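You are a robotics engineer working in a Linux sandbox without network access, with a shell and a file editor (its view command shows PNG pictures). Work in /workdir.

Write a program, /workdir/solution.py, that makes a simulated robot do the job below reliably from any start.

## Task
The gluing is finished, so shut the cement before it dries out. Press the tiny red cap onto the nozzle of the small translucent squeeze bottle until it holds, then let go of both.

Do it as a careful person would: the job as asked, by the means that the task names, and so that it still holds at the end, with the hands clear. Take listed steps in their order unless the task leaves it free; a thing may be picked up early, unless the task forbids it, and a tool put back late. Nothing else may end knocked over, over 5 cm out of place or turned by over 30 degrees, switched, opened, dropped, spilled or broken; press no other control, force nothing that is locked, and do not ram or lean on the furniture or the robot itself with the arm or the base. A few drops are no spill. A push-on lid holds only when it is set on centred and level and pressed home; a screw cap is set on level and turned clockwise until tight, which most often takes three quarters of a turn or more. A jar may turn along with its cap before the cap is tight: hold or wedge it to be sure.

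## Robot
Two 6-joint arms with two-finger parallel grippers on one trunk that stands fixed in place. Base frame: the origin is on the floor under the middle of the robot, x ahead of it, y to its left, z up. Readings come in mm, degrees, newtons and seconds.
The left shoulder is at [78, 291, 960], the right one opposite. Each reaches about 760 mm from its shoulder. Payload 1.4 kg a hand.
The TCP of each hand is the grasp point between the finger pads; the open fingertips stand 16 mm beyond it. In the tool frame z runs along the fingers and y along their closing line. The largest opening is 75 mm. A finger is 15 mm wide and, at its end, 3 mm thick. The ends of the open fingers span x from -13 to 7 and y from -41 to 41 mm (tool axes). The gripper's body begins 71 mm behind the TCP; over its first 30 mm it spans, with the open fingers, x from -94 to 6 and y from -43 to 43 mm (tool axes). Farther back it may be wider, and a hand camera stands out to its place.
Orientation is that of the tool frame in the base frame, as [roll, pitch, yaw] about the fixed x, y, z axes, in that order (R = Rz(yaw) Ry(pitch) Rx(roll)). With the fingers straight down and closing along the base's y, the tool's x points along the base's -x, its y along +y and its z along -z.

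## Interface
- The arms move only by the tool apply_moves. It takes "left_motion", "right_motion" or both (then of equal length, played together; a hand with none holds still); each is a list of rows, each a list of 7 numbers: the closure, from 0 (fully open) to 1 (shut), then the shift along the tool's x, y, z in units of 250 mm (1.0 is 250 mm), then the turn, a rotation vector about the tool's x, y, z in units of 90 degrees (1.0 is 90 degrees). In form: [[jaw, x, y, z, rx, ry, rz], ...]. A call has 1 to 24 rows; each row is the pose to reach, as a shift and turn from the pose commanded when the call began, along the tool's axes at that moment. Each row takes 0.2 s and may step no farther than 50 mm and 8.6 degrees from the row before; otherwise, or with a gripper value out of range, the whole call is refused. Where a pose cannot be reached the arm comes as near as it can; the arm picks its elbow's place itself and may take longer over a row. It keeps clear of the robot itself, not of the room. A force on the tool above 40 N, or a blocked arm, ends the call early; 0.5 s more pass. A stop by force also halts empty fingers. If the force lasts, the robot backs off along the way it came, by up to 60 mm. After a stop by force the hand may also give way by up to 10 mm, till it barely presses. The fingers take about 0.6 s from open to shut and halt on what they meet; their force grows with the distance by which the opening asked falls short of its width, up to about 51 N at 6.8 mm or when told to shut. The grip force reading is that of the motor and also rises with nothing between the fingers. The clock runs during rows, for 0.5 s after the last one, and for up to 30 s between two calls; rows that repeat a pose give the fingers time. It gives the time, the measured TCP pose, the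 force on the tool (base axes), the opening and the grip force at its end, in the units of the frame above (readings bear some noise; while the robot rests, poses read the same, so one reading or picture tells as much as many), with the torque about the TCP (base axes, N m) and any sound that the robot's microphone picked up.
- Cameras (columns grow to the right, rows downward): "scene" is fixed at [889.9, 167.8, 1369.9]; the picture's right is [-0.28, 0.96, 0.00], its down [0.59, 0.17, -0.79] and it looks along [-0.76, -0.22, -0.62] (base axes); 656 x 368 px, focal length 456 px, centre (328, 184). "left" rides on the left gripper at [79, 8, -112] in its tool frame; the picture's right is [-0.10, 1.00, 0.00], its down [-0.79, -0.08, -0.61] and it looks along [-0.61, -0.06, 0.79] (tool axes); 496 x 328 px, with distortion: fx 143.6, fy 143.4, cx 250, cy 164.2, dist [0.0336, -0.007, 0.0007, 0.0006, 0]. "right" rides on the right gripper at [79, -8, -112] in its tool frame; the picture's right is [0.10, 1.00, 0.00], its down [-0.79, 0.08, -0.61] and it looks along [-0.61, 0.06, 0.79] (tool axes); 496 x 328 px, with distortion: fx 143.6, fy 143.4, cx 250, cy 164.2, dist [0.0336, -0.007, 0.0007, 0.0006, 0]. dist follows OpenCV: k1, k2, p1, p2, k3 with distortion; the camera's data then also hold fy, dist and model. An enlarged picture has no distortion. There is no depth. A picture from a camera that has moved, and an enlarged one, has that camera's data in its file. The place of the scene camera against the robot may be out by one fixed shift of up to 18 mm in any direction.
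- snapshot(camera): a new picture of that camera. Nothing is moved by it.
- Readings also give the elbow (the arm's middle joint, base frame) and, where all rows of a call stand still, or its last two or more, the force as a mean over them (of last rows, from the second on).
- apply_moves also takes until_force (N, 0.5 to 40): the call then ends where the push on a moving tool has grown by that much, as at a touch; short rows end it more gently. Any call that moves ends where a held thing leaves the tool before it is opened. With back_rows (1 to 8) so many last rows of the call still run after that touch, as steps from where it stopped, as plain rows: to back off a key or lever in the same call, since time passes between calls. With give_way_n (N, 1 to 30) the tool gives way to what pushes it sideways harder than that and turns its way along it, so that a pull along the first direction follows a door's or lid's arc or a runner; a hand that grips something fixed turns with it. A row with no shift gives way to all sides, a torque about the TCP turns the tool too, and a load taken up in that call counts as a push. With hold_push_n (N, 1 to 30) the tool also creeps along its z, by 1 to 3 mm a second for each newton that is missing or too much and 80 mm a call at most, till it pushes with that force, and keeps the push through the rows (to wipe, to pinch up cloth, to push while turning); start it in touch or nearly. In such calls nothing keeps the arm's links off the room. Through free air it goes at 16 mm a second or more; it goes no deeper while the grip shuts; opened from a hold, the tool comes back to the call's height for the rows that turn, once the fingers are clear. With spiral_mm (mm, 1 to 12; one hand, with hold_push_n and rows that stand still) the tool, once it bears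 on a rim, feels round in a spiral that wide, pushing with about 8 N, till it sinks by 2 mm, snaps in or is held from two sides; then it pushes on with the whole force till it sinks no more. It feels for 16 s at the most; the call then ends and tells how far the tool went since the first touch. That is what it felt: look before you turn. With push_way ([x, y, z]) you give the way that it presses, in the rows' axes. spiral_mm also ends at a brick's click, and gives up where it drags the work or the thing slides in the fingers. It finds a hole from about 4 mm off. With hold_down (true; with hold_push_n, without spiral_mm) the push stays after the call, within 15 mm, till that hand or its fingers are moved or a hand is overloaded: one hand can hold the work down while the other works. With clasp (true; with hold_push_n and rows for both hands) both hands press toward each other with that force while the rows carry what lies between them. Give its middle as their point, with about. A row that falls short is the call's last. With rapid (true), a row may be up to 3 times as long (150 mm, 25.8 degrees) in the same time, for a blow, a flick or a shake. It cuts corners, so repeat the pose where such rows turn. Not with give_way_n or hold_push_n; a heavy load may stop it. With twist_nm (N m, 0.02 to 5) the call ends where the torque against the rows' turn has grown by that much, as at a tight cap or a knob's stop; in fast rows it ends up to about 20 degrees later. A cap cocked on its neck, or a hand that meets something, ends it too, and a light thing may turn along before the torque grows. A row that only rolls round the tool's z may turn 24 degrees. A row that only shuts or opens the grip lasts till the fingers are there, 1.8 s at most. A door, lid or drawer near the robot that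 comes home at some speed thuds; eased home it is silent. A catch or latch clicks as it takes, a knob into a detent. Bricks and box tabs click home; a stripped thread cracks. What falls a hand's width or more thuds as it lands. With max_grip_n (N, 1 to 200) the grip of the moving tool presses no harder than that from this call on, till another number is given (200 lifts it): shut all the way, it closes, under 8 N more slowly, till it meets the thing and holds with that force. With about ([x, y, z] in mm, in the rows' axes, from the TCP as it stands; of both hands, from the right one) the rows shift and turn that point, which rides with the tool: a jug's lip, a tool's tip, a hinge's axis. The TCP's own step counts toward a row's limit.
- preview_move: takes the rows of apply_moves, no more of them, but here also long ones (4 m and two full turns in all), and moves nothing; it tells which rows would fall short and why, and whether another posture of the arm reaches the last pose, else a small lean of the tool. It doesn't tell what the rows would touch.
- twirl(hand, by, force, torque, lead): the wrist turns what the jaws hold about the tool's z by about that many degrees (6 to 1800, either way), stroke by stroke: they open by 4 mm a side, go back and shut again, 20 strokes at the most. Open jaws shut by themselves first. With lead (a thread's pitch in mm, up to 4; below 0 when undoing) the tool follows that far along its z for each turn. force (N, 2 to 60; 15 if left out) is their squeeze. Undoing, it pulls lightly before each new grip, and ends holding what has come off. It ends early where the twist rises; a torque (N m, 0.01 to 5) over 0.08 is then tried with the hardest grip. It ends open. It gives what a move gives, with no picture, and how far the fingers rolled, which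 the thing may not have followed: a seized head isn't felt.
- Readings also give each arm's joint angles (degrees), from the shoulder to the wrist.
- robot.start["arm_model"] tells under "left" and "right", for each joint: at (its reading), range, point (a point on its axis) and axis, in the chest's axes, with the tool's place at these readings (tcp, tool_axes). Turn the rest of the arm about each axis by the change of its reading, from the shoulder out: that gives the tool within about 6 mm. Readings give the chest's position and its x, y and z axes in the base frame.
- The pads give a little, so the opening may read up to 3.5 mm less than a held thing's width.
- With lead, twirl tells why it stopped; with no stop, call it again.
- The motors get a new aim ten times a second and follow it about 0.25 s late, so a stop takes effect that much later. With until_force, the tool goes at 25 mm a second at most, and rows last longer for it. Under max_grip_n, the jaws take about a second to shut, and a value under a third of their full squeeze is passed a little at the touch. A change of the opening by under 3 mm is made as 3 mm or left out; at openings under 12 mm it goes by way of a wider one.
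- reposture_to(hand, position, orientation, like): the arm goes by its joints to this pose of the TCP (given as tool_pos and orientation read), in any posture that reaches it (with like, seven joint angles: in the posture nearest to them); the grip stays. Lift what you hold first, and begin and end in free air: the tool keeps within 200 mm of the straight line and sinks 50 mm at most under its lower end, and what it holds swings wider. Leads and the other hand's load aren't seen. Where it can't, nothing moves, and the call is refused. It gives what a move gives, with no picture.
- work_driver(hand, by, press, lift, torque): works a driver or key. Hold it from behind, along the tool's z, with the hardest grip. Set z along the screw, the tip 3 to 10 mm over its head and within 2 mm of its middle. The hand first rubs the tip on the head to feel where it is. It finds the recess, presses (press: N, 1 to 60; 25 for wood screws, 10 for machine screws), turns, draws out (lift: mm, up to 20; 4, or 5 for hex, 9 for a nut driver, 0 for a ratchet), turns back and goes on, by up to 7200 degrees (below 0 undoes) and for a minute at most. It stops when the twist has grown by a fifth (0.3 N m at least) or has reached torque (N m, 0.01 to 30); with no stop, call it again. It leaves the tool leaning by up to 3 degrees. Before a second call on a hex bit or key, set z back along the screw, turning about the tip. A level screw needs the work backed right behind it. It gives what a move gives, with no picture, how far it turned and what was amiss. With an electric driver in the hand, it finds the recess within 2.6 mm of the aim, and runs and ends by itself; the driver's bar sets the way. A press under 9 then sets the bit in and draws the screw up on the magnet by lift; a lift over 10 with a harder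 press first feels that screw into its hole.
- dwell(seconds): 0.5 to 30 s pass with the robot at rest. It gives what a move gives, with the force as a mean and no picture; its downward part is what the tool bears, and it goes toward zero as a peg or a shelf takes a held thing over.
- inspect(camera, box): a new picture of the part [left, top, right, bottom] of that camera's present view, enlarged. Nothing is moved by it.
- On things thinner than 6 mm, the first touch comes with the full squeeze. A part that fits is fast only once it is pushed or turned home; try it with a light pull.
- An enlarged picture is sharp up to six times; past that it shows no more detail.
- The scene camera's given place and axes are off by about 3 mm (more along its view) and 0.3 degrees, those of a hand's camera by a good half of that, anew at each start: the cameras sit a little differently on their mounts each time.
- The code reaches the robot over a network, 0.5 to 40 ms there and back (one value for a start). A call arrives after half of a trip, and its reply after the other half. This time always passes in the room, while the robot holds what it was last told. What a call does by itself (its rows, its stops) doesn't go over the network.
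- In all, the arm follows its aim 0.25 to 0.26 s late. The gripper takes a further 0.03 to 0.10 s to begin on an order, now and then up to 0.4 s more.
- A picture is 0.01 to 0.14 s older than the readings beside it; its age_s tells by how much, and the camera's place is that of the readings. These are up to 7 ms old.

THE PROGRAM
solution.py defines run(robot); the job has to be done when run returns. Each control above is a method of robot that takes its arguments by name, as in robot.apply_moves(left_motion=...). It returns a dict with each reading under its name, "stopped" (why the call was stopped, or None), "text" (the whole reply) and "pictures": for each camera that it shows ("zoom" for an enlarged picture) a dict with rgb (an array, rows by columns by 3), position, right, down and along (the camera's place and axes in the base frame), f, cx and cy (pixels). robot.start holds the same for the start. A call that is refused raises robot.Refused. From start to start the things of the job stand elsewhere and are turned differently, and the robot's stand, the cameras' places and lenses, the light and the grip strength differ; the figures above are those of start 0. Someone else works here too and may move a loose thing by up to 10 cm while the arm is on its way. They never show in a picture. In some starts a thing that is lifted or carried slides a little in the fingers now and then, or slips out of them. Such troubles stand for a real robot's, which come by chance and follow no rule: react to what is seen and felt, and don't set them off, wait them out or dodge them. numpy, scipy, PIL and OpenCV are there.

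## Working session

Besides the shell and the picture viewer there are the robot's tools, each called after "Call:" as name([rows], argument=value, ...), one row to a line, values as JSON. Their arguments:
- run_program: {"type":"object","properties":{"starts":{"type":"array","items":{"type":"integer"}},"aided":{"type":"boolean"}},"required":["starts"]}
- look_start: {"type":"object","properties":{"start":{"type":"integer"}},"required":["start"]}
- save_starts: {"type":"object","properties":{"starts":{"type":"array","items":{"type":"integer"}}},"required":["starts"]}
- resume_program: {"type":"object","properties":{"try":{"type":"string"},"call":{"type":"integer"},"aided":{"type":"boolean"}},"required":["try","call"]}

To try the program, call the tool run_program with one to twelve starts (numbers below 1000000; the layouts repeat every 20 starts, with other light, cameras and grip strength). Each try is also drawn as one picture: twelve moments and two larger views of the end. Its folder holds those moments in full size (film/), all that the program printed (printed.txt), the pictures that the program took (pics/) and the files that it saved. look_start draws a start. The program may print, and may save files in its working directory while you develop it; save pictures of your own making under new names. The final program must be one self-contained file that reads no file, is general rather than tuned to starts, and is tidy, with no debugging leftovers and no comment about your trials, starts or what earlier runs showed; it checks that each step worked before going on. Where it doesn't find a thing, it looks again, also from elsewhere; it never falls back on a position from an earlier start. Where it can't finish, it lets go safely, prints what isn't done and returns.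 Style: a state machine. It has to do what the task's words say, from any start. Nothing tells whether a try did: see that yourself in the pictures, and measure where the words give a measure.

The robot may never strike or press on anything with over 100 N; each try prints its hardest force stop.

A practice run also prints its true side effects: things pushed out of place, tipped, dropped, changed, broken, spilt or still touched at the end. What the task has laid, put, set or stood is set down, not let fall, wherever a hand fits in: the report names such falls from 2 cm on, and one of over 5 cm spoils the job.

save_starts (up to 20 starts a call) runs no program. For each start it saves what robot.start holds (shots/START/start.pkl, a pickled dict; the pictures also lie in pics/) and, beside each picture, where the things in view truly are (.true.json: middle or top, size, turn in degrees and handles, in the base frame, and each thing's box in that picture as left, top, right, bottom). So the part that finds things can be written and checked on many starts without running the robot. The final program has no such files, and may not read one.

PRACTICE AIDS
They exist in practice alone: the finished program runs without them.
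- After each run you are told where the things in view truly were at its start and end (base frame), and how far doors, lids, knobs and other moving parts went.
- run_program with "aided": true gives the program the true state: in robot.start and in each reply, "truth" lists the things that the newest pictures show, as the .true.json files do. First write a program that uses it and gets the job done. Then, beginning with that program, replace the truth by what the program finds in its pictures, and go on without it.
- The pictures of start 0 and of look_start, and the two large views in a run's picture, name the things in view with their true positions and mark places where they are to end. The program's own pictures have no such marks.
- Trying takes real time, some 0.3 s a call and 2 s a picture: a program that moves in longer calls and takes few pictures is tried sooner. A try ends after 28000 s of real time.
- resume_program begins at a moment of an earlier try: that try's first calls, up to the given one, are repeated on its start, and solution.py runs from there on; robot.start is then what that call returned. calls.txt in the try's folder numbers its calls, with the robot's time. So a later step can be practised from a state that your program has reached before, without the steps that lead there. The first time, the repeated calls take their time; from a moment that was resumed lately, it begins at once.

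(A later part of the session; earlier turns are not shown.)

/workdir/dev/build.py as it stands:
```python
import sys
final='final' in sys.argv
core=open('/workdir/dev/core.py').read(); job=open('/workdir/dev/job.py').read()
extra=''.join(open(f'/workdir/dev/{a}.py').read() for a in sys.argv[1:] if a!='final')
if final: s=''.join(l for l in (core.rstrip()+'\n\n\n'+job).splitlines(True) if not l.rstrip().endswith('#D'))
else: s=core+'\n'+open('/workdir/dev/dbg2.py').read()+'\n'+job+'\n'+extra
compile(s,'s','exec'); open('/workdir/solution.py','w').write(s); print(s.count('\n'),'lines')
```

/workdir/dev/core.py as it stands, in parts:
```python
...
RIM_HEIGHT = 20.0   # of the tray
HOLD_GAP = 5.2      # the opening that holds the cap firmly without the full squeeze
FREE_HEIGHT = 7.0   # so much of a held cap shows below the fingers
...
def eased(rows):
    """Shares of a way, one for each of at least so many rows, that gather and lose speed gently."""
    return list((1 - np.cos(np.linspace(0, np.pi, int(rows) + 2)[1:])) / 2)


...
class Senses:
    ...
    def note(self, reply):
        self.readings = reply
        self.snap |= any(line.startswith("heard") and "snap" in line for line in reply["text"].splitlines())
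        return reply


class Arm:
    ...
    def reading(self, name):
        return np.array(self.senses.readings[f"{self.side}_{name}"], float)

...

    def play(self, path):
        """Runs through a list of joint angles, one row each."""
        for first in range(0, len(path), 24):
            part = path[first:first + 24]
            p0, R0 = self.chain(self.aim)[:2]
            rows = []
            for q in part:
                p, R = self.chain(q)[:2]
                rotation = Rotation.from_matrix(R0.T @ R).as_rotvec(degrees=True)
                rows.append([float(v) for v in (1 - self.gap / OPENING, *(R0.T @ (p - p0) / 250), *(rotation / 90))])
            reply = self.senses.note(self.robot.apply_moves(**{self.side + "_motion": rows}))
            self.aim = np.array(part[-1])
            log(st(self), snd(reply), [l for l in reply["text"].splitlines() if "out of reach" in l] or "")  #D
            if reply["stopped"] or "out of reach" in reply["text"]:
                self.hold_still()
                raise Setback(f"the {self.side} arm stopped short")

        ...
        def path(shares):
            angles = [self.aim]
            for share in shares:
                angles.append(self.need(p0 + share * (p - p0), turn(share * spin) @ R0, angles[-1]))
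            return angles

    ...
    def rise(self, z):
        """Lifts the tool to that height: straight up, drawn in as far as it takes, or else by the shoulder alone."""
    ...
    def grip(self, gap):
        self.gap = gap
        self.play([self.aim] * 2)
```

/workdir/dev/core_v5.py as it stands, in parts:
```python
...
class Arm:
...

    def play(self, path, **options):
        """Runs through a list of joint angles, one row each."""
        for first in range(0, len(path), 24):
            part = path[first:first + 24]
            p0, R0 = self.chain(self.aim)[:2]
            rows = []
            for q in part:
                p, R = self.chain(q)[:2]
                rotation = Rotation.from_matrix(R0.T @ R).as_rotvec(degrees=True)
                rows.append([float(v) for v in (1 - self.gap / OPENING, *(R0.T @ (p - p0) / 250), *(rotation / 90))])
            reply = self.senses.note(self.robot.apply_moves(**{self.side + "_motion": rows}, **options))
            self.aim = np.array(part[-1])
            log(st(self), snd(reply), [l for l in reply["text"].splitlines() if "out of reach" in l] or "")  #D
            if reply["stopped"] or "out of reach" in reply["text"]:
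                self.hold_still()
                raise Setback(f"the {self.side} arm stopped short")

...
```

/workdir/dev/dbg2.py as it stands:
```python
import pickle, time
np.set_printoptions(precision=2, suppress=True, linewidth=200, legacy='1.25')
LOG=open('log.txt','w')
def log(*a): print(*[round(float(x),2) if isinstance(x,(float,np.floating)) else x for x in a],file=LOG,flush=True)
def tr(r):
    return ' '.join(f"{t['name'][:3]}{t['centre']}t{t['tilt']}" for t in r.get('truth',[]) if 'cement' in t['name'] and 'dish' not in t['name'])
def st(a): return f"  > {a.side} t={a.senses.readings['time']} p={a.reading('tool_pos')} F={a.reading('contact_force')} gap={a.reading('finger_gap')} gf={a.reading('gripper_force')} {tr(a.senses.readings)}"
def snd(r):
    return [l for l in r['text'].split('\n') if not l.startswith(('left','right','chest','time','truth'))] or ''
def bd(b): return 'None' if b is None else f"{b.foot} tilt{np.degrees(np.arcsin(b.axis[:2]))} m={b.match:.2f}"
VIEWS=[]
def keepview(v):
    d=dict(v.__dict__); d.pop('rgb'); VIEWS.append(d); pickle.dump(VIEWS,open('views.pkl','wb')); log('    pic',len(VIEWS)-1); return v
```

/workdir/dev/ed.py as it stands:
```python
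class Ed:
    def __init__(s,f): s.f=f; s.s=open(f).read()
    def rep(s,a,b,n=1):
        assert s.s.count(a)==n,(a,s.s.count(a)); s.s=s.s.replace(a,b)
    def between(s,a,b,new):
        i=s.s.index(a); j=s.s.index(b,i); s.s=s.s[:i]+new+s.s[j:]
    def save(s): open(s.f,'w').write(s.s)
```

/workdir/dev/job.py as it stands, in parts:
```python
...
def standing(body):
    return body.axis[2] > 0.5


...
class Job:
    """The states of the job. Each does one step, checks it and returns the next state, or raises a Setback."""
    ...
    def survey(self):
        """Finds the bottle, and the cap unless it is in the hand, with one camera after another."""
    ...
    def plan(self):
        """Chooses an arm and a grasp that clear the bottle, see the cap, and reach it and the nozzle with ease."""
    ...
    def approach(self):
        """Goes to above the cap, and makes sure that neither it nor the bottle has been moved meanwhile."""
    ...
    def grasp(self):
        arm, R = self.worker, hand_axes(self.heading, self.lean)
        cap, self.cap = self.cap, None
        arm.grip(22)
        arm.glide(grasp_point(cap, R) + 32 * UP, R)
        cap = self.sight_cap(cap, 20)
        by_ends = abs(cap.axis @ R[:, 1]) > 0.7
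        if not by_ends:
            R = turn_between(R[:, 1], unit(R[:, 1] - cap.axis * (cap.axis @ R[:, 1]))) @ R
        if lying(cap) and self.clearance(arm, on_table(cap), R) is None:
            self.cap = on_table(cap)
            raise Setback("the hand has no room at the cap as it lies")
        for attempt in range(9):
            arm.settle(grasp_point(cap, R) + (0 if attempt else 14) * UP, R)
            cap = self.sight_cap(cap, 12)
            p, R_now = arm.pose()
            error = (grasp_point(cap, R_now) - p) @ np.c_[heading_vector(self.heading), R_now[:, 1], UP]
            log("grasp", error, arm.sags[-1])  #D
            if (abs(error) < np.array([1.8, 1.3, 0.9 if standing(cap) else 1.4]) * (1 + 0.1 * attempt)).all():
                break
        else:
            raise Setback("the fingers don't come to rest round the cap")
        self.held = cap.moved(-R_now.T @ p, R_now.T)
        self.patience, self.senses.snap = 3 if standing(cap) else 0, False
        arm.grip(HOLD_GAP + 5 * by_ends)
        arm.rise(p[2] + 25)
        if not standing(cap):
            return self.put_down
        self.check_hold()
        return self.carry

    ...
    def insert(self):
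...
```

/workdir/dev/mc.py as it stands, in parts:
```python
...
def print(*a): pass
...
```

Call:
run_program(starts=[540,546,551,549], aided=true)

```text
start 540: the program ran to its end; ended at 132 s after 109 calls; force stops 0; side effects: none; picture: runs/060_start540/film.png
truly, at the start (base frame, mm): squeeze bottle of plastic cement middle [337.0, 43.0, 791.0], turned 175.0 degrees; red cap of the cement bottle middle [573.0, -49.0, 756.0], turned -45.0 degrees; square yellow-rimmed tray middle [469.0, 346.0, 760.0], turned -42.0 degrees
truly, at the end (base frame, mm): squeeze bottle of plastic cement middle [337.0, 43.0, 791.0], turned 175.0 degrees; red cap of the cement bottle middle [577.0, -49.0, 756.0], turned -47.0 degrees; plain-headed moulding middle [688.0, 90.0, 754.0], turned -20.0 degrees; clear cement dish middle [762.0, 66.0, 753.0], turned -45.0 degrees; black-headed moulding middle [851.0, -145.0, 754.0], turned -115.0 degrees; square yellow-rimmed tray middle [469.0, 346.0, 760.0], turned -42.0 degrees; gas lighter middle [897.0, 113.0, 755.0], turned 157.0 degrees

start 546: the program ran to its end; ended at 130 s after 109 calls; force stops 0; side effects: none; picture: runs/060_start546/film.png
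truly, at the start (base frame, mm): squeeze bottle of plastic cement middle [414.0, -19.0, 791.0], turned -83.0 degrees; red cap of the cement bottle middle [537.0, -85.0, 756.0], turned -45.0 degrees; square yellow-rimmed tray middle [433.0, 310.0, 760.0], turned -42.0 degrees
truly, at the end (base frame, mm): squeeze bottle of plastic cement middle [414.0, -19.0, 791.0], turned -83.0 degrees; red cap of the cement bottle middle [539.0, -86.0, 756.0], turned -51.0 degrees; plain-headed moulding middle [653.0, 55.0, 754.0], turned -20.0 degrees; clear cement dish middle [726.0, 30.0, 753.0], turned -45.0 degrees; square yellow-rimmed tray middle [433.0, 310.0, 760.0], turned -42.0 degrees; black-headed moulding middle [816.0, -180.0, 754.0], turned -115.0 degrees; gas lighter middle [862.0, 78.0, 755.0], turned 157.0 degrees; sponge middle [304.0, 658.0, 769.0]; mobile phone middle [577.0, 464.0, 754.0], turned 23.0 degrees

start 551: the program ran to its end; ended at 131 s after 111 calls; force stops 0; side effects: none; picture: runs/060_start551/film.png
truly, at the start (base frame, mm): squeeze bottle of plastic cement middle [384.0, -9.0, 791.0], turned 61.0 degrees; red cap of the cement bottle middle [537.0, -85.0, 756.0], turned -45.0 degrees; square yellow-rimmed tray middle [433.0, 311.0, 760.0], turned -42.0 degrees
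truly, at the end (base frame, mm): squeeze bottle of plastic cement middle [384.0, -9.0, 791.0], turned 61.0 degrees; red cap of the cement bottle middle [537.0, -85.0, 756.0], turned -51.0 degrees; plain-headed moulding middle [653.0, 55.0, 754.0], turned -20.0 degrees; clear cement dish middle [726.0, 31.0, 753.0], turned -45.0 degrees; square yellow-rimmed tray middle [433.0, 311.0, 760.0], turned -42.0 degrees; gas lighter middle [862.0, 78.0, 755.0], turned 157.0 degrees; sponge middle [304.0, 658.0, 769.0]; mobile phone middle [577.0, 464.0, 754.0], turned 23.0 degrees

start 549: the program ran to its end; ended at 130 s after 109 calls; force stops 0; side effects: none; picture: runs/060_start549/film.png
truly, at the start (base frame, mm): squeeze bottle of plastic cement middle [613.0, 101.0, 791.0], turned 117.0 degrees; square yellow-rimmed tray middle [504.0, 311.0, 760.0], turned -42.0 degrees; red cap of the cement bottle middle [608.0, -85.0, 756.0], turned -45.0 degrees
truly, at the end (base frame, mm): squeeze bottle of plastic cement middle [613.0, 101.0, 791.0], turned 117.0 degrees; red cap of the cement bottle middle [609.0, -82.0, 756.0], turned -51.0 degrees; clear cement dish middle [797.0, 31.0, 753.0], turned -45.0 degrees; square yellow-rimmed tray middle [504.0, 311.0, 760.0], turned -42.0 degrees
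```

```bash
cd /workdir; python3 - <<'E'
import glob,re,numpy as np
for f in sorted(glob.glob('/workdir/runs/060_*/log.txt')):
    a=np.array([[float(x) for x in l.split()[1:8]] for l in open(f) if l.startswith('G ')])
    print(f.split('/')[-2]); print(' ask',' '.join(f"{x:4.2f}" for x in a[:22,0]))
    for h in (a[:22],a[22:]):
        print(' F  ',' '.join(f"{x:4.0f}" for x in h[:,6])); print(' gap',' '.join(f"{x:4.1f}" for x in h[:,5])); print(' dt ',' '.join(f"{x:4.1f}" for x in h[:,4]))
    print(sum('stopped' in l for l in open(f)))
E
```

```text
060_start540
 ask 6.20 6.12 6.04 5.96 5.88 5.80 5.72 5.64 5.56 5.48 5.40 5.32 5.24 5.16 5.08 5.00 4.92 4.84 4.76 4.68 4.60 4.52
 F      6   40   10    6   42   11   41   11   40   12   40   12   41   11   38   11   39   42   43   43   43   43
 gap  7.3  6.5  7.0  7.3  6.5  7.0  6.2  7.0  6.2  7.0  6.2  7.0  6.5  7.0  6.5  7.0  6.5  6.5  6.5  6.5  6.5  6.5
 dt   1.2  1.3  0.9  1.1  1.3  1.1  1.1  1.3  1.1  1.1  0.9  1.1  1.3  1.1  1.1  1.1  1.1  1.1  1.1  1.1  1.2  1.1
 F     38   41   40   39   40   41   11    7   43   43    9    7    7    7    7    8    8    8    8   13   10   12
 gap  6.5  6.5  6.5  6.5  6.2  6.5  6.8  7.0  5.9  5.7  6.5  6.5  6.5  6.5  6.5  6.5  6.5  6.5  6.5  6.2  6.5  6.2
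 dt   1.0  1.3  1.4  1.3  1.4  1.3  1.2  1.1  1.4  1.3  1.7  0.9  1.1  0.9  1.1  0.9  1.1  1.6  1.1  1.3  1.1  1.9
0
060_start546
 ask 6.20 6.12 6.04 5.96 5.88 5.80 5.72 5.64 5.56 5.48 5.40 5.32 5.24 5.16 5.08 5.00 4.92 4.84 4.76 4.68 4.60 4.52
 F      8   45   12   44   11   44   11   14   48   11   16   45   11   14   17   17   17   17   18   17   17   17
 gap  7.4  6.5  7.4  6.8  7.4  6.8  7.4  7.1  6.5  7.1  7.1  6.8  7.4  7.1  7.1  7.1  7.1  7.1  7.1  7.1  7.1  7.1
 dt   1.2  1.1  1.1  1.4  1.1  1.4  1.1  1.1  1.1  1.1  1.2  1.3  1.1  1.2  0.9  1.1  1.1  1.1  1.1  0.9  1.2  1.1
 F      8   43   12   45   11   45   11   45   11   45   11   16   44   11   16   17   17   17   17   17   17   17
 gap  7.4  6.5  7.1  6.5  7.1  6.5  7.1  6.5  7.1  6.5  7.1  7.1  6.8  7.1  7.1  7.1  7.1  7.1  7.1  7.1  7.1  7.1
 dt   1.2  1.5  1.1  1.2  1.1  1.4  1.1  1.3  1.2  1.3  1.2  1.2  1.3  1.2  1.1  1.1  1.2  1.1  1.1  1.1  1.3  1.2
0
060_start549
 ask 6.20 6.12 6.04 5.96 5.88 5.80 5.72 5.64 5.56 5.48 5.40 5.32 5.24 5.16 5.08 5.00 4.92 4.84 4.76 4.68 4.60 4.52
 F     10   42   40   11   42   11   40   41   41   41   40   40   39   43   21   38   40   38   39   40   40   40
 gap  7.4  6.6  6.6  7.0  6.6  7.2  6.9  6.9  6.9  7.0  7.0  7.0  7.0  7.0  7.5  7.4  7.4  7.4  7.4  7.4  7.4  7.4
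 dt   1.2  0.9  1.1  0.9  1.1  0.9  1.1  0.9  1.3  1.4  1.3  1.4  1.3  1.2  1.6  1.2  0.9  1.1  0.9  1.3  1.3  1.3
 F     37   38   37   37   38   37   16   41   42   42   42   42   42   42   41   42   42   42   41   40   40   40
 gap  7.4  7.4  7.4  7.4  7.4  7.4  7.7  7.4  7.4  7.4  7.4  7.4  7.4  7.4  7.4  7.4  7.4  7.4  7.4  7.4  7.4  7.4
 dt   1.3  1.3  1.4  0.9  1.4  1.3  1.1  0.9  1.1  0.9  1.1  1.1  1.1  1.3  1.1  1.2  0.9  1.1  1.1  1.1  0.9  1.1
0
060_start551
 ask 6.20 6.12 6.04 5.96 5.88 5.80 5.72 5.64 5.56 5.48 5.40 5.32 5.24 5.16 5.08 5.00 4.92 4.84 4.76 4.68 4.60 4.52
 F     10   43   11   43   11   43   45   44   45   45   45   44   44   44   45   44   44   44   44   44   44   43
 gap  7.2  6.5  7.2  6.5  7.2  6.8  6.8  6.5  6.5  6.5  6.5  6.5  6.8  6.8  6.8  6.8  6.8  6.8  6.8  6.8  6.8  6.8
 dt   1.2  1.4  1.2  1.4  1.2  1.4  1.2  1.1  1.1  1.3  1.1  1.3  1.4  1.4  1.4  1.0  1.0  1.0  1.4  1.4  1.4  1.2
 F     10   40   10   40   44   44   44   42   42   44   44   44   42   43   43   42   42   43   47   47   26   45
 gap  7.2  6.8  7.2  6.8  6.8  6.8  6.8  6.8  6.8  6.8  6.8  6.8  6.8  6.8  6.8  6.8  6.8  6.8  6.8  6.8  7.2  6.8
 dt   1.1  1.1  1.1  1.3  0.9  0.9  0.9  0.9  1.0  1.4  1.4  1.4  1.4  1.4  1.1  1.3  1.1  1.3  1.1  1.1  1.4  1.1
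0
```

```bash
cd /workdir; grep -c stopped runs/059_*/log.txt; python3 - <<'E'
import sys; sys.path.insert(0,'dev')
from ed import Ed
c=Ed('dev/core.py')
c.rep('''        self.gap = gap
        self.play([self.aim] * 2)
''','''        self.gap = gap
        self.play([self.aim] * 2)

    def loosen(self):
        """Takes hold anew, asking for a little more opening each time, till the fingers no longer squeeze hard."""
        while self.reading("gripper_force") > 25 and self.gap < self.reading("finger_gap") - 0.5:
            wider = self.gap + 0.35
            self.grip(14)
            self.grip(wider)
''')
c.rep('HOLD_GAP = 5.2      # the opening that holds the cap firmly without the full squeeze','HOLD_GAP = 5.2      # the opening first asked for, to hold the cap')
c.save()
j=Ed('dev/job.py')
j.rep('''        arm.grip(HOLD_GAP + 5 * by_ends)
''','''        arm.grip(HOLD_GAP + 5 * by_ends)
        if standing(cap):
            arm.loosen()  # a hard squeeze would shoot the tapered cap away if it slipped
        log("PINCH", arm.gap, arm.reading("finger_gap"), arm.reading("gripper_force"))  #D
''')
j.save()
E
python3 dev/build.py; cat dev/slides.py | head -20; python3 dev/slides.py 46 | tail -30
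```

```text
runs/059_start540/log.txt:0
runs/059_start541/log.txt:1
runs/059_start544/log.txt:0
runs/059_start546/log.txt:0
runs/059_start547/log.txt:3
runs/059_start551/log.txt:0
1342 lines
import glob,re,sys,numpy as np
n=0
for d in sorted(glob.glob('runs/0*_start*')):
    r=int(d[5:8])
    if r<int(sys.argv[1]) or r in (40,42,44): continue
    try: L=open(d+'/log.txt').read()
    except: continue
    if 'hold [' not in L: continue
    n+=1; ev=[]; first=True
    for l in L.splitlines():
        if l.startswith('STATE grasp'): first=True
        m=re.match(r'hold \[(.*?)\] \[(.*?)\]',l)
        if m:
            dlt=np.array(m[2].split(),float)
            if np.linalg.norm(dlt)>(3.2 if first else 1.2): ev.append(('F' if first else '')+str(round(np.linalg.norm(dlt),1)))
            first=False
        if 'left the tool' in l and 'DROPPED' not in l: ev.append('OUT' if float(re.search(r'gf=([\d.]+)',l)[1])<1 or float(re.search(r'gap=([\d.]+)',l)[1])<1 else 'false')
    if ev: print(d[5:],int(d.split('start')[1])%20,ev)
print(n)
046_start355 15 ['5.1', 'false']
047_start372 12 ['7.9']
049_start393 13 ['5.2', 'OUT', 'OUT']
049_start395 15 ['4.3', '4.2']
049_start398 18 ['OUT', 'false']
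050_start393 13 ['7.2', '5.0', '5.3', '5.1', '6.3', '5.2', '5.6', '5.5', '5.9', '6.2', '4.3']
050_start395 15 ['5.1', '5.7', '5.7', '4.9', '5.1', '4.8', '4.3']
050_start410 10 ['OUT']
051_start32 12 ['OUT']
054_start481 1 ['7.0', '5.0', '1.4', '1.6', '1.3', '3.7', '6.2', '6.2', '6.3', '6.2', '6.1']
054_start485 5 ['6.7']
054_start488 8 ['OUT']
054_start499 19 ['6.1', '5.3', '5.2', '5.4']
056_start1000 0 ['3.1']
058_start508 8 ['OUT']
058_start518 18 ['3.9']
117
```

Call:
run_program(starts=[355,372,395,393,481,485,499,518,508,32,410,549], aided=true)

```text
start 355: the program ran to its end; ended at 260 s after 165 calls; force stops 0; side effects: none; picture: runs/061_start355/film.png
truly, at the start (base frame, mm): squeeze bottle of plastic cement middle [530.0, -102.0, 791.0], turned 80.0 degrees; red cap of the cement bottle middle [608.0, -85.0, 756.0], turned -45.0 degrees; square yellow-rimmed tray middle [504.0, 310.0, 760.0], turned -42.0 degrees
truly, at the end (base frame, mm): squeeze bottle of plastic cement middle [532.0, -101.0, 791.0], turned 80.0 degrees; square yellow-rimmed tray middle [504.0, 310.0, 760.0], turned -42.0 degrees; red cap of the cement bottle middle [532.0, -101.0, 834.0], turned -55.0 degrees; sponge middle [375.0, 658.0, 769.0]
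Setback in carry: the right arm stopped short.
The cap is pressed onto the bottle.

start 372: the program ran to its end; ended at 97 s after 63 calls; force stops 0; side effects: none; picture: runs/061_start372/film.png
truly, at the start (base frame, mm): squeeze bottle of plastic cement middle [466.0, 8.0, 791.0], turned 62.0 degrees; square yellow-rimmed tray middle [469.0, 275.0, 760.0], turned -42.0 degrees
truly, at the end (base frame, mm): squeeze bottle of plastic cement middle [466.0, 8.0, 791.0], turned 61.0 degrees; square yellow-rimmed tray middle [469.0, 275.0, 760.0], turned -42.0 degrees; red cap of the cement bottle middle [466.0, 8.0, 834.0], turned -31.0 degrees; sponge middle [339.0, 622.0, 769.0]; mobile phone middle [612.0, 429.0, 754.0], turned 23.0 degrees
The cap is pressed onto the bottle.

start 395: the program ran to its end; ended at 82 s after 54 calls; force stops 0; side effects: none; picture: runs/061_start395/film.png
truly, at the start (base frame, mm): squeeze bottle of plastic cement middle [530.0, -102.0, 791.0], turned 80.0 degrees; square yellow-rimmed tray middle [504.0, 310.0, 760.0], turned -42.0 degrees
truly, at the end (base frame, mm): squeeze bottle of plastic cement middle [531.0, -102.0, 791.0], turned 80.0 degrees; square yellow-rimmed tray middle [504.0, 310.0, 760.0], turned -42.0 degrees; red cap of the cement bottle middle [531.0, -102.0, 834.0], turned -57.0 degrees; sponge middle [375.0, 658.0, 769.0]
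The cap is pressed onto the bottle.

start 393: the program ran to its end; ended at 120 s after 79 calls; force stops 0; side effects: none; picture: runs/061_start393/film.png
truly, at the start (base frame, mm): squeeze bottle of plastic cement middle [513.0, -103.0, 791.0], turned -153.0 degrees; square yellow-rimmed tray middle [469.0, 275.0, 760.0], turned -42.0 degrees
truly, at the end (base frame, mm): squeeze bottle of plastic cement middle [514.0, -103.0, 791.0], turned -153.0 degrees; square yellow-rimmed tray middle [469.0, 275.0, 760.0], turned -42.0 degrees; red cap of the cement bottle middle [514.0, -103.0, 834.0], turned -21.0 degrees; sponge middle [339.0, 622.0, 769.0]; mobile phone middle [612.0, 429.0, 754.0], turned 23.0 degrees
The cap is pressed onto the bottle.

start 481: the program ran to its end; ended at 323 s after 218 calls; force stops 0; side effects: none; picture: runs/061_start481/film.png
truly, at the start (base frame, mm): squeeze bottle of plastic cement middle [409.0, -22.0, 791.0], turned 127.0 degrees; red cap of the cement bottle middle [573.0, -49.0, 756.0], turned -45.0 degrees; square yellow-rimmed tray middle [469.0, 346.0, 760.0], turned -42.0 degrees
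truly, at the end (base frame, mm): squeeze bottle of plastic cement middle [410.0, -21.0, 791.0], turned 127.0 degrees; square yellow-rimmed tray middle [469.0, 346.0, 760.0], turned -42.0 degrees; red cap of the cement bottle middle [410.0, -21.0, 834.0], turned -8.0 degrees
Setback in carry: the right arm stopped short.
Setback in grasp: the cap isn't in the fingers.
The cap is pressed onto the bottle.

start 485: the program ran to its end; ended at 207 s after 148 calls; force stops 0; side effects: none; picture: runs/061_start485/film.png
truly, at the start (base frame, mm): squeeze bottle of plastic cement middle [368.0, 53.0, 791.0], turned -22.0 degrees; square yellow-rimmed tray middle [469.0, 275.0, 760.0], turned -42.0 degrees; red cap of the cement bottle middle [573.0, -120.0, 756.0], turned -45.0 degrees
truly, at the end (base frame, mm): squeeze bottle of plastic cement middle [368.0, 53.0, 791.0], turned -22.0 degrees; red cap of the cement bottle middle [368.0, 53.0, 834.0], turned -47.0 degrees; square yellow-rimmed tray middle [469.0, 275.0, 760.0], turned -42.0 degrees; sponge middle [339.0, 622.0, 769.0]; mobile phone middle [612.0, 429.0, 754.0], turned 23.0 degrees
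Setback in carry: the right arm stopped short.
Setback in grasp: the cap rests otherwise than it seemed.
Setback in grasp: the right arm stopped short.
The cap is pressed onto the bottle.

start 499: the program ran to its end; ended at 84 s after 61 calls; force stops 0; side effects: none; picture: runs/061_start499/film.png
truly, at the start (base frame, mm): squeeze bottle of plastic cement middle [435.0, -75.0, 791.0], turned -91.0 degrees; red cap of the cement bottle middle [573.0, -120.0, 756.0], turned -45.0 degrees; square yellow-rimmed tray middle [469.0, 275.0, 760.0], turned -42.0 degrees
truly, at the end (base frame, mm): squeeze bottle of plastic cement middle [435.0, -75.0, 791.0], turned -91.0 degrees; square yellow-rimmed tray middle [469.0, 275.0, 760.0], turned -42.0 degrees; red cap of the cement bottle middle [435.0, -75.0, 834.0], turned -36.0 degrees; sponge middle [339.0, 622.0, 769.0]; mobile phone middle [612.0, 429.0, 754.0], turned 23.0 degrees
The cap is pressed onto the bottle.

start 518: the program ran to its end; ended at 84 s after 60 calls; force stops 0; side effects: none; picture: runs/061_start518/film.png
truly, at the start (base frame, mm): squeeze bottle of plastic cement middle [320.0, 127.0, 791.0], turned -2.0 degrees; square yellow-rimmed tray middle [433.0, 381.0, 760.0], turned -42.0 degrees; red cap of the cement bottle middle [537.0, -14.0, 756.0], turned -45.0 degrees
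truly, at the end (base frame, mm): squeeze bottle of plastic cement middle [321.0, 128.0, 791.0], turned -2.0 degrees; red cap of the cement bottle middle [321.0, 128.0, 834.0], turned -21.0 degrees; square yellow-rimmed tray middle [433.0, 381.0, 760.0], turned -42.0 degrees
The cap is pressed onto the bottle.

start 508: the program ran to its end; ended at 97 s after 65 calls; force stops 0; side effects: none; picture: runs/061_start508/film.png
truly, at the start (base frame, mm): squeeze bottle of plastic cement middle [639.0, 30.0, 791.0], turned 175.0 degrees; square yellow-rimmed tray middle [539.0, 346.0, 760.0], turned -42.0 degrees
truly, at the end (base frame, mm): squeeze bottle of plastic cement middle [639.0, 30.0, 791.0], turned 174.0 degrees; square yellow-rimmed tray middle [539.0, 346.0, 760.0], turned -42.0 degrees
truly, parts that move: thumb key of the lighter slides from 0 (shut) to 5 (open) mm: -0 at the start, -0 to -0 on the way, -0 at the end
The cap is pressed onto the bottle.

start 32: the program ran to its end; ended at 113 s after 80 calls; force stops 0; side effects: none; picture: runs/061_start32/film.png
truly, at the start (base frame, mm): squeeze bottle of plastic cement middle [466.0, 8.0, 791.0], turned 62.0 degrees; square yellow-rimmed tray middle [469.0, 275.0, 760.0], turned -42.0 degrees; red cap of the cement bottle middle [573.0, -120.0, 756.0], turned -45.0 degrees
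truly, at the end (base frame, mm): squeeze bottle of plastic cement middle [466.0, 8.0, 791.0], turned 61.0 degrees; square yellow-rimmed tray middle [469.0, 275.0, 760.0], turned -42.0 degrees; red cap of the cement bottle middle [466.0, 8.0, 834.0], turned -30.0 degrees; sponge middle [339.0, 622.0, 769.0]; mobile phone middle [612.0, 429.0, 754.0], turned 23.0 degrees
The cap is pressed onto the bottle.

start 410: the program ran to its end; ended at 99 s after 66 calls; force stops 0; side effects: none; picture: runs/061_start410/film.png
truly, at the start (base frame, mm): squeeze bottle of plastic cement middle [363.0, 31.0, 791.0], turned -114.0 degrees; square yellow-rimmed tray middle [504.0, 311.0, 760.0], turned -42.0 degrees; red cap of the cement bottle middle [608.0, -85.0, 756.0], turned -45.0 degrees
truly, at the end (base frame, mm): squeeze bottle of plastic cement middle [363.0, 31.0, 791.0], turned -114.0 degrees; red cap of the cement bottle middle [363.0, 31.0, 834.0], turned -18.0 degrees; square yellow-rimmed tray middle [504.0, 311.0, 760.0], turned -42.0 degrees; sponge middle [375.0, 658.0, 769.0]
The cap is pressed onto the bottle.

start 549: the program ran to its end; ended at 92 s after 56 calls; force stops 0; side effects: none; picture: runs/061_start549/film.png
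truly, at the start (base frame, mm): squeeze bottle of plastic cement middle [613.0, 101.0, 791.0], turned 117.0 degrees; square yellow-rimmed tray middle [504.0, 311.0, 760.0], turned -42.0 degrees; red cap of the cement bottle middle [608.0, -85.0, 756.0], turned -45.0 degrees
truly, at the end (base frame, mm): squeeze bottle of plastic cement middle [613.0, 101.0, 791.0], turned 117.0 degrees; square yellow-rimmed tray middle [504.0, 311.0, 760.0], turned -42.0 degrees; red cap of the cement bottle middle [613.0, 101.0, 834.0], turned -32.0 degrees; sponge middle [375.0, 658.0, 769.0]
The cap is pressed onto the bottle.
```

```bash
cd /workdir; for d in runs/061_*; do echo $d $(grep "^PINCH" $d/log.txt | cut -c7- | tr '\n' ';'); done; python3 dev/slides.py 61; for s in 355 481 485; do echo == $s; grep -B7 -A1 -m1 "left the tool" runs/061_start$s/log.txt | grep -v " pic " | sed 's/  */ /g' | cut -c1-200; done
```

```text
runs/061_start32 6.95 8.1 7.8;
runs/061_start355 6.25 7.6 9.4;5.2 7.9 42.9;5.2 6.6 45.3;5.2 6.9 13.0;
runs/061_start372 5.2 7.2 14.5;
runs/061_start393 6.95 8.0 7.6;
runs/061_start395 5.2 7.0 15.6;
runs/061_start410 5.2 7.3 10.4;
runs/061_start481 6.25 7.8 10.7;5.2 7.3 39.0;5.2 7.8 41.0;5.55 4.8 0.0;6.95 7.8 7.6;
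runs/061_start485 5.55 6.8 9.4;5.2 7.6 43.2;
runs/061_start499 6.25 7.7 10.2;
runs/061_start508 5.55 7.5 8.6;
runs/061_start518 5.55 6.9 11.3;
runs/061_start549 5.55 7.0 11.8;
061_start355 15 ['OUT']
061_start481 1 ['F3.3', 'OUT']
061_start485 5 ['OUT', 'false']
12
== 355
 > right t=41.5 p=[607.1 -90.2 761.8] F=[ 1.1 0.8 -0.1] gap=7.6 gf=9.4 squ[530.0, -102.0, 791.0]t0 red[607.0, -85.0, 756.0]t0 
PINCH 6.25 7.6 9.4
 > right t=43.1 p=[602.8 -92.1 775.6] F=[ 2.4 1. -1.9] gap=7.6 gf=9.2 squ[530.0, -102.0, 791.0]t0 red[602.0, -87.0, 769.0]t1 
hold [ 6.82 -0.16 16.3 ] [-0.67 0.64 -0.66] 0.57 [603.96 -91.58 757.97] tilt[4.42 2.79] m=0.84
STATE carry
pose 0.0 lean 32.03
 > right t=45.2 p=[601.5 -92.5 806.8] F=[-1.5 -0.6 -1.2] gap=5.9 gf=0.0 squ[530.0, -102.0, 791.0]t0 red[566.0, -38.0, 754.0]t96 ['stopped in row 6 (right hand): the held thing left the tool; the comma
still > right t=46.0 p=[601.4 -92.4 806.8] F=[-0.3 -0.3 -0.2] gap=5.9 gf=0.0 squ[530.0, -102.0, 791.0]t0 red[566.0, -38.0, 754.0]t96
== 481
PINCH 6.25 7.8 10.7
 > right t=37.0 p=[564.8 -51.3 783. ] F=[ 0. 0.1 -3.2] gap=7.8 gf=10.6 squ[409.0, -22.0, 791.0]t0 red[568.0, -52.0, 768.0]t1 
hold [ 4.38 -0.3 17.36] [-2.59 -0.31 -2.08] 0.82 [570.26 -49.56 766.03] tilt[-0.04 2.53] m=0.70
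STATE carry
pose 0.0 lean 33.69
 > right t=39.9 p=[566.7 -49.6 878.6] F=[-0.9 -0.6 -2.2] gap=7.8 gf=10.0 squ[409.0, -22.0, 791.0]t0 red[571.0, -50.0, 864.0]t1 
 > right t=43.8 p=[402.6 -32.9 896.2] F=[-1.3 -0.4 -2.8] gap=5.7 gf=0.0 squ[409.0, -22.0, 791.0]t0 red[561.0, 191.0, 755.0]t104 ['heard: thud', 'stopped in row 18 (right hand): the held thing left the
still > right t=44.6 p=[402.9 -33.3 896.1] F=[ 0.9 -0.5 0.2] gap=5.7 gf=0.0 squ[409.0, -22.0, 791.0]t0 red[538.0, 196.0, 754.0]t96
== 485
 > right t=31.4 p=[ 569.4 -120.5 775.1] F=[ 0.3 -0.5 1.3] gap=6.8 gf=9.4 squ[368.0, 53.0, 791.0]t0 red[574.0, -121.0, 756.0]t0 
PINCH 5.55 6.8 9.4
 > right t=32.9 p=[ 562.4 -122.6 789.1] F=[-0.4 0.4 -2.3] gap=6.2 gf=5.1 squ[368.0, 53.0, 791.0]t0 red[568.0, -123.0, 766.0]t6 
hold [ 9.77 -0.78 18.95] [ 0.84 -1.84 0.92] 0.01 [ 564.36 -122.08 767.86] tilt[ 0.58 -1.82] m=0.57
STATE carry
pose 0.0 lean 32.69
 > right t=35.1 p=[ 564.8 -122.4 853. ] F=[-0.8 0.2 -0.3] gap=5.2 gf=0.0 squ[368.0, 53.0, 791.0]t0 red[601.0, -107.0, 754.0]t96 ['stopped in row 6 (right hand): the held thing left the tool; the comma
still > right t=35.9 p=[ 564.7 -122.2 853. ] F=[0.5 0. 0. ] gap=5.2 gf=0.0 squ[368.0, 53.0, 791.0]t0 red[601.0, -107.0, 754.0]t96
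```

```bash
cd /workdir; cat > dev/x17.py <<'E'
def run(robot):
    job=Job(robot); job.survey(); job.plan(); job.approach(); a=job.worker
    class Stop(Exception): pass
    grip=a.grip
    def g2(gap):
        if gap<10: raise Stop
        grip(gap)
    a.grip=g2
    try: job.grasp()
    except Stop: pass
    def rows(*gs,**k):
        t0=a.senses.readings['time']
        r=a.senses.note(robot.apply_moves(**{a.side+'_motion':[[1-g/75,0,0,0,0,0,0] for g in gs]},**k))
        return f"{a.reading('finger_gap'):.1f}/{a.reading('gripper_force'):.0f}({r['time']-t0:.1f}{'S' if r['stopped'] else ''})"
    for rep in range(2):
        log('G shut200 then 15,10,6,2:',rows(0,0,max_grip_n=200),*[rows(0,0,0,0,0,0,max_grip_n=n) for n in (15,10,6,2)]); rows(14,14,max_grip_n=200)
        log('G ask5.2 then shut 10, 6:',rows(5.2,5.2),*[rows(0,0,0,0,0,0,max_grip_n=n) for n in (10,6)]); rows(14,14,max_grip_n=200)
        log('G ask6.2 then shut 10, 6:',rows(6.2,6.2),*[rows(0,0,0,0,0,0,max_grip_n=n) for n in (10,6)]); rows(14,14,max_grip_n=200)
        for n in (2,5,9):
            o=[]
            for k in range(3):
                o+=[rows(0,0,max_grip_n=n),rows(0,0,0,0,0,0),'|']; rows(14,14)
            log('G shut',n,*o)
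    rows(30); a.gap=30; a.rise(900)
E
python3 dev/build.py x17
```

```text
1366 lines
```

Call:
run_program(starts=[540,551,549], aided=true)

```text
start 540: the program ran to its end; ended at 154 s after 106 calls; force stops 0; side effects: none; picture: runs/062_start540/film.png
truly, at the start (base frame, mm): squeeze bottle of plastic cement middle [337.0, 43.0, 791.0], turned 175.0 degrees; red cap of the cement bottle middle [573.0, -49.0, 756.0], turned -45.0 degrees; square yellow-rimmed tray middle [469.0, 346.0, 760.0], turned -42.0 degrees
truly, at the end (base frame, mm): squeeze bottle of plastic cement middle [337.0, 43.0, 791.0], turned 175.0 degrees; red cap of the cement bottle middle [572.0, -50.0, 756.0], turned -47.0 degrees; plain-headed moulding middle [688.0, 90.0, 754.0], turned -20.0 degrees; clear cement dish middle [762.0, 66.0, 753.0], turned -45.0 degrees; black-headed moulding middle [844.0, -86.0, 754.0], turned 105.0 degrees; black-headed moulding middle [851.0, -145.0, 754.0], turned -115.0 degrees; square yellow-rimmed tray middle [469.0, 346.0, 760.0], turned -42.0 degrees; gas lighter middle [897.0, 113.0, 755.0], turned 157.0 degrees

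start 551: the program ran to its end; ended at 158 s after 110 calls; force stops 0; side effects: none; picture: runs/062_start551/film.png
truly, at the start (base frame, mm): squeeze bottle of plastic cement middle [384.0, -9.0, 791.0], turned 61.0 degrees; red cap of the cement bottle middle [537.0, -85.0, 756.0], turned -45.0 degrees; square yellow-rimmed tray middle [433.0, 311.0, 760.0], turned -42.0 degrees
truly, at the end (base frame, mm): squeeze bottle of plastic cement middle [384.0, -9.0, 791.0], turned 61.0 degrees; red cap of the cement bottle middle [537.0, -85.0, 756.0], turned -51.0 degrees; plain-headed moulding middle [653.0, 55.0, 754.0], turned -20.0 degrees; clear cement dish middle [726.0, 31.0, 753.0], turned -45.0 degrees; square yellow-rimmed tray middle [433.0, 311.0, 760.0], turned -42.0 degrees; black-headed moulding middle [816.0, -180.0, 754.0], turned -115.0 degrees; gas lighter middle [862.0, 78.0, 755.0], turned 157.0 degrees; sponge middle [304.0, 658.0, 769.0]; mobile phone middle [577.0, 464.0, 754.0], turned 23.0 degrees

start 549: the program ran to its end; ended at 157 s after 108 calls; force stops 0; side effects: none; picture: runs/062_start549/film.png
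truly, at the start (base frame, mm): squeeze bottle of plastic cement middle [613.0, 101.0, 791.0], turned 117.0 degrees; square yellow-rimmed tray middle [504.0, 311.0, 760.0], turned -42.0 degrees; red cap of the cement bottle middle [608.0, -85.0, 756.0], turned -45.0 degrees
truly, at the end (base frame, mm): squeeze bottle of plastic cement middle [613.0, 101.0, 791.0], turned 117.0 degrees; red cap of the cement bottle middle [611.0, -85.0, 756.0], turned -51.0 degrees; clear cement dish middle [797.0, 31.0, 753.0], turned -45.0 degrees; square yellow-rimmed tray middle [504.0, 311.0, 760.0], turned -42.0 degrees
```

```bash
cd /workdir; for d in runs/062_*; do echo $d; grep "^G" $d/log.txt; done
```

```text
runs/062_start540
G shut200 then 15,10,6,2: 6.5/50(1.1) 7.0/18(1.8) 7.3/11(1.7) 7.3/6(1.7) 7.3/6(1.7)
G ask5.2 then shut 10, 6: 7.0/12(1.1) 7.0/11(1.7) 7.3/8(1.8)
G ask6.2 then shut 10, 6: 7.3/5(1.3) 6.5/40(1.9) 6.5/40(1.8)
G shut 2 6.8/42(1.8) 6.8/41(1.7) | 7.0/22(1.4) 7.0/22(1.7) | 7.0/17(1.3) 7.0/16(1.8) |
G shut 5 7.0/8(1.9) 7.3/9(1.7) | 7.0/9(1.9) 7.0/9(1.7) | 7.0/9(1.8) 7.0/9(1.7) |
G shut 9 6.5/40(1.2) 6.5/40(1.7) | 6.5/38(1.3) 6.5/38(1.7) | 6.5/39(1.3) 6.5/40(1.7) |
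G shut200 then 15,10,6,2: 6.5/51(1.2) 6.8/18(1.7) 7.0/11(1.7) 7.3/6(1.7) 7.3/6(1.8)
G ask5.2 then shut 10, 6: 7.0/12(0.9) 7.0/12(1.7) 7.3/9(1.8)
G ask6.2 then shut 10, 6: 7.3/5(1.1) 6.5/40(1.9) 6.5/40(1.7)
G shut 2 7.3/6(1.8) 7.3/5(1.7) | 7.3/5(1.9) 7.3/6(1.7) | 7.3/6(1.9) 7.3/6(1.7) |
G shut 5 7.0/9(1.8) 7.0/9(1.7) | 7.3/5(1.2) 7.3/6(1.7) | 7.0/9(1.9) 7.0/9(1.7) |
G shut 9 7.0/13(1.9) 7.0/11(1.7) | 7.3/6(1.1) 7.3/6(1.7) | 7.0/13(1.3) 7.0/13(1.8) |
runs/062_start549
G shut200 then 15,10,6,2: 6.7/54(1.1) 7.2/19(1.8) 7.4/11(1.7) 7.7/6(1.7) 7.7/5(1.7)
G ask5.2 then shut 10, 6: 7.4/41(1.4) 7.4/42(1.7) 7.4/41(1.7)
G ask6.2 then shut 10, 6: 7.0/38(1.4) 7.0/38(1.7) 7.0/38(1.7)
G shut 2 7.0/40(1.9) 7.0/40(1.7) | 7.7/6(1.8) 7.7/6(1.8) | 7.0/23(1.3) 7.0/23(1.7) |
G shut 5 7.4/9(1.9) 7.4/8(1.7) | 7.4/9(1.9) 7.4/9(1.7) | 7.4/9(2.0) 7.4/8(1.7) |
G shut 9 7.0/10(1.9) 7.2/11(1.7) | 7.0/13(1.9) 7.0/11(1.7) | 7.0/11(2.0) 7.0/11(1.7) |
G shut200 then 15,10,6,2: 6.6/54(1.1) 6.9/18(1.7) 7.0/12(1.8) 7.4/7(1.7) 7.4/6(1.7)
G ask5.2 then shut 10, 6: 6.6/45(1.1) 6.6/44(1.8) 6.6/45(1.7)
G ask6.2 then shut 10, 6: 6.6/39(1.3) 6.6/38(1.8) 6.6/38(1.7)
G shut 2 6.7/23(1.3) 6.7/23(1.7) | 6.9/20(1.3) 6.9/20(1.7) | 6.9/18(1.4) 6.9/18(1.7) |
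G shut 5 6.9/17(1.3) 6.9/18(1.8) | 6.9/17(1.3) 6.9/18(1.7) | 6.9/17(1.4) 6.9/18(1.7) |
G shut 9 7.0/11(1.9) 7.0/11(1.8) | 7.4/6(1.1) 7.4/6(1.7) | 7.0/14(1.4) 7.0/13(1.7) |
runs/062_start551
G shut200 then 15,10,6,2: 6.8/55(1.2) 7.2/19(1.8) 7.6/12(1.7) 7.6/7(1.7) 7.6/6(1.8)
G ask5.2 then shut 10, 6: 6.8/46(1.2) 6.8/46(1.7) 6.8/46(1.8)
G ask6.2 then shut 10, 6: 7.2/10(1.2) 7.2/10(1.7) 7.2/10(1.8)
G shut 2 6.8/42(1.9) 6.8/42(1.7) | 6.8/42(1.8) 6.8/42(1.8) | 7.2/19(1.4) 7.2/19(1.7) |
G shut 5 7.6/9(1.9) 7.6/9(1.8) | 7.2/26(1.4) 7.2/25(1.7) | 7.6/8(1.3) 7.6/8(1.8) |
G shut 9 7.6/12(1.4) 7.6/12(1.7) | 7.6/12(1.8) 7.6/12(1.8) | 7.6/11(1.9) 7.6/12(1.7) |
G shut200 then 15,10,6,2: 6.8/55(1.2) 7.2/19(1.7) 7.6/12(1.7) 8.0/7(1.8) 8.0/6(1.7)
G ask5.2 then shut 10, 6: 6.8/42(1.3) 6.8/42(1.8) 6.8/42(1.7)
G ask6.2 then shut 10, 6: 6.8/42(0.9) 6.8/42(1.7) 6.8/41(1.8)
G shut 2 7.2/18(1.4) 7.2/19(1.7) | 8.0/6(1.9) 8.0/6(1.7) | 7.2/21(1.3) 7.2/21(1.8) |
G shut 5 7.6/10(1.9) 8.0/6(1.8) | 7.2/21(1.4) 7.2/21(1.7) | 7.6/9(2.0) 8.0/6(1.7) |
G shut 9 7.6/22(1.3) 7.6/22(1.7) | 7.6/12(1.9) 7.6/12(1.7) | 7.6/26(1.3) 7.6/26(1.8) |
```

```bash
cd /workdir; python3 - <<'E'
import sys; sys.path.insert(0,'dev')
from ed import Ed
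c=Ed('dev/core.py')
c.between('    def loosen(self):','            self.grip(wider)\n','@@')
c.rep('''@@            self.grip(wider)
''','''    def pinch(self):
        """Shuts the fingers on a thin thing. The first touch has the full squeeze, which can only then be eased."""
        self.gap = 0
        for force in (200, HOLD_FORCE):
            self.play([self.aim] * 3, max_grip_n=force)
''')
c.rep('HOLD_GAP = 5.2      # the opening first asked for, to hold the cap','HOLD_FORCE = 12.0   # a harder grip would shoot the tapered cap away if it slipped')
c.rep('def play(self, path):','def play(self, path, **options):')
c.rep('apply_moves(**{self.side + "_motion": rows})','apply_moves(**{self.side + "_motion": rows}, **options)')
c.save()
j=Ed('dev/job.py')
j.rep('''        arm.grip(HOLD_GAP + 5 * by_ends)
        if standing(cap):
            arm.loosen()  # a hard squeeze would shoot the tapered cap away if it slipped
''','''        arm.pinch()
''')
j.rep('''        by_ends = abs(cap.axis @ R[:, 1]) > 0.7
        if not by_ends:
''','''        if abs(cap.axis @ R[:, 1]) < 0.7:
''')
j.save()
E
grep -n "by_ends\|HOLD_GAP" dev/core.py dev/job.py dev/x1[0-4].py; tail -12 dev/core.py; python3 dev/build.py
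```

```text
        self.sags.append(p - self.pose()[0])
        log("   elbow", q[2], self.angles()[2])  #D

    def grip(self, gap):
        self.gap = gap
        self.play([self.aim] * 2)

    def pinch(self):
        """Shuts the fingers on a thin thing. The first touch has the full squeeze, which can only then be eased."""
        self.gap = 0
        for force in (200, HOLD_FORCE):
            self.play([self.aim] * 3, max_grip_n=force)
1338 lines
```

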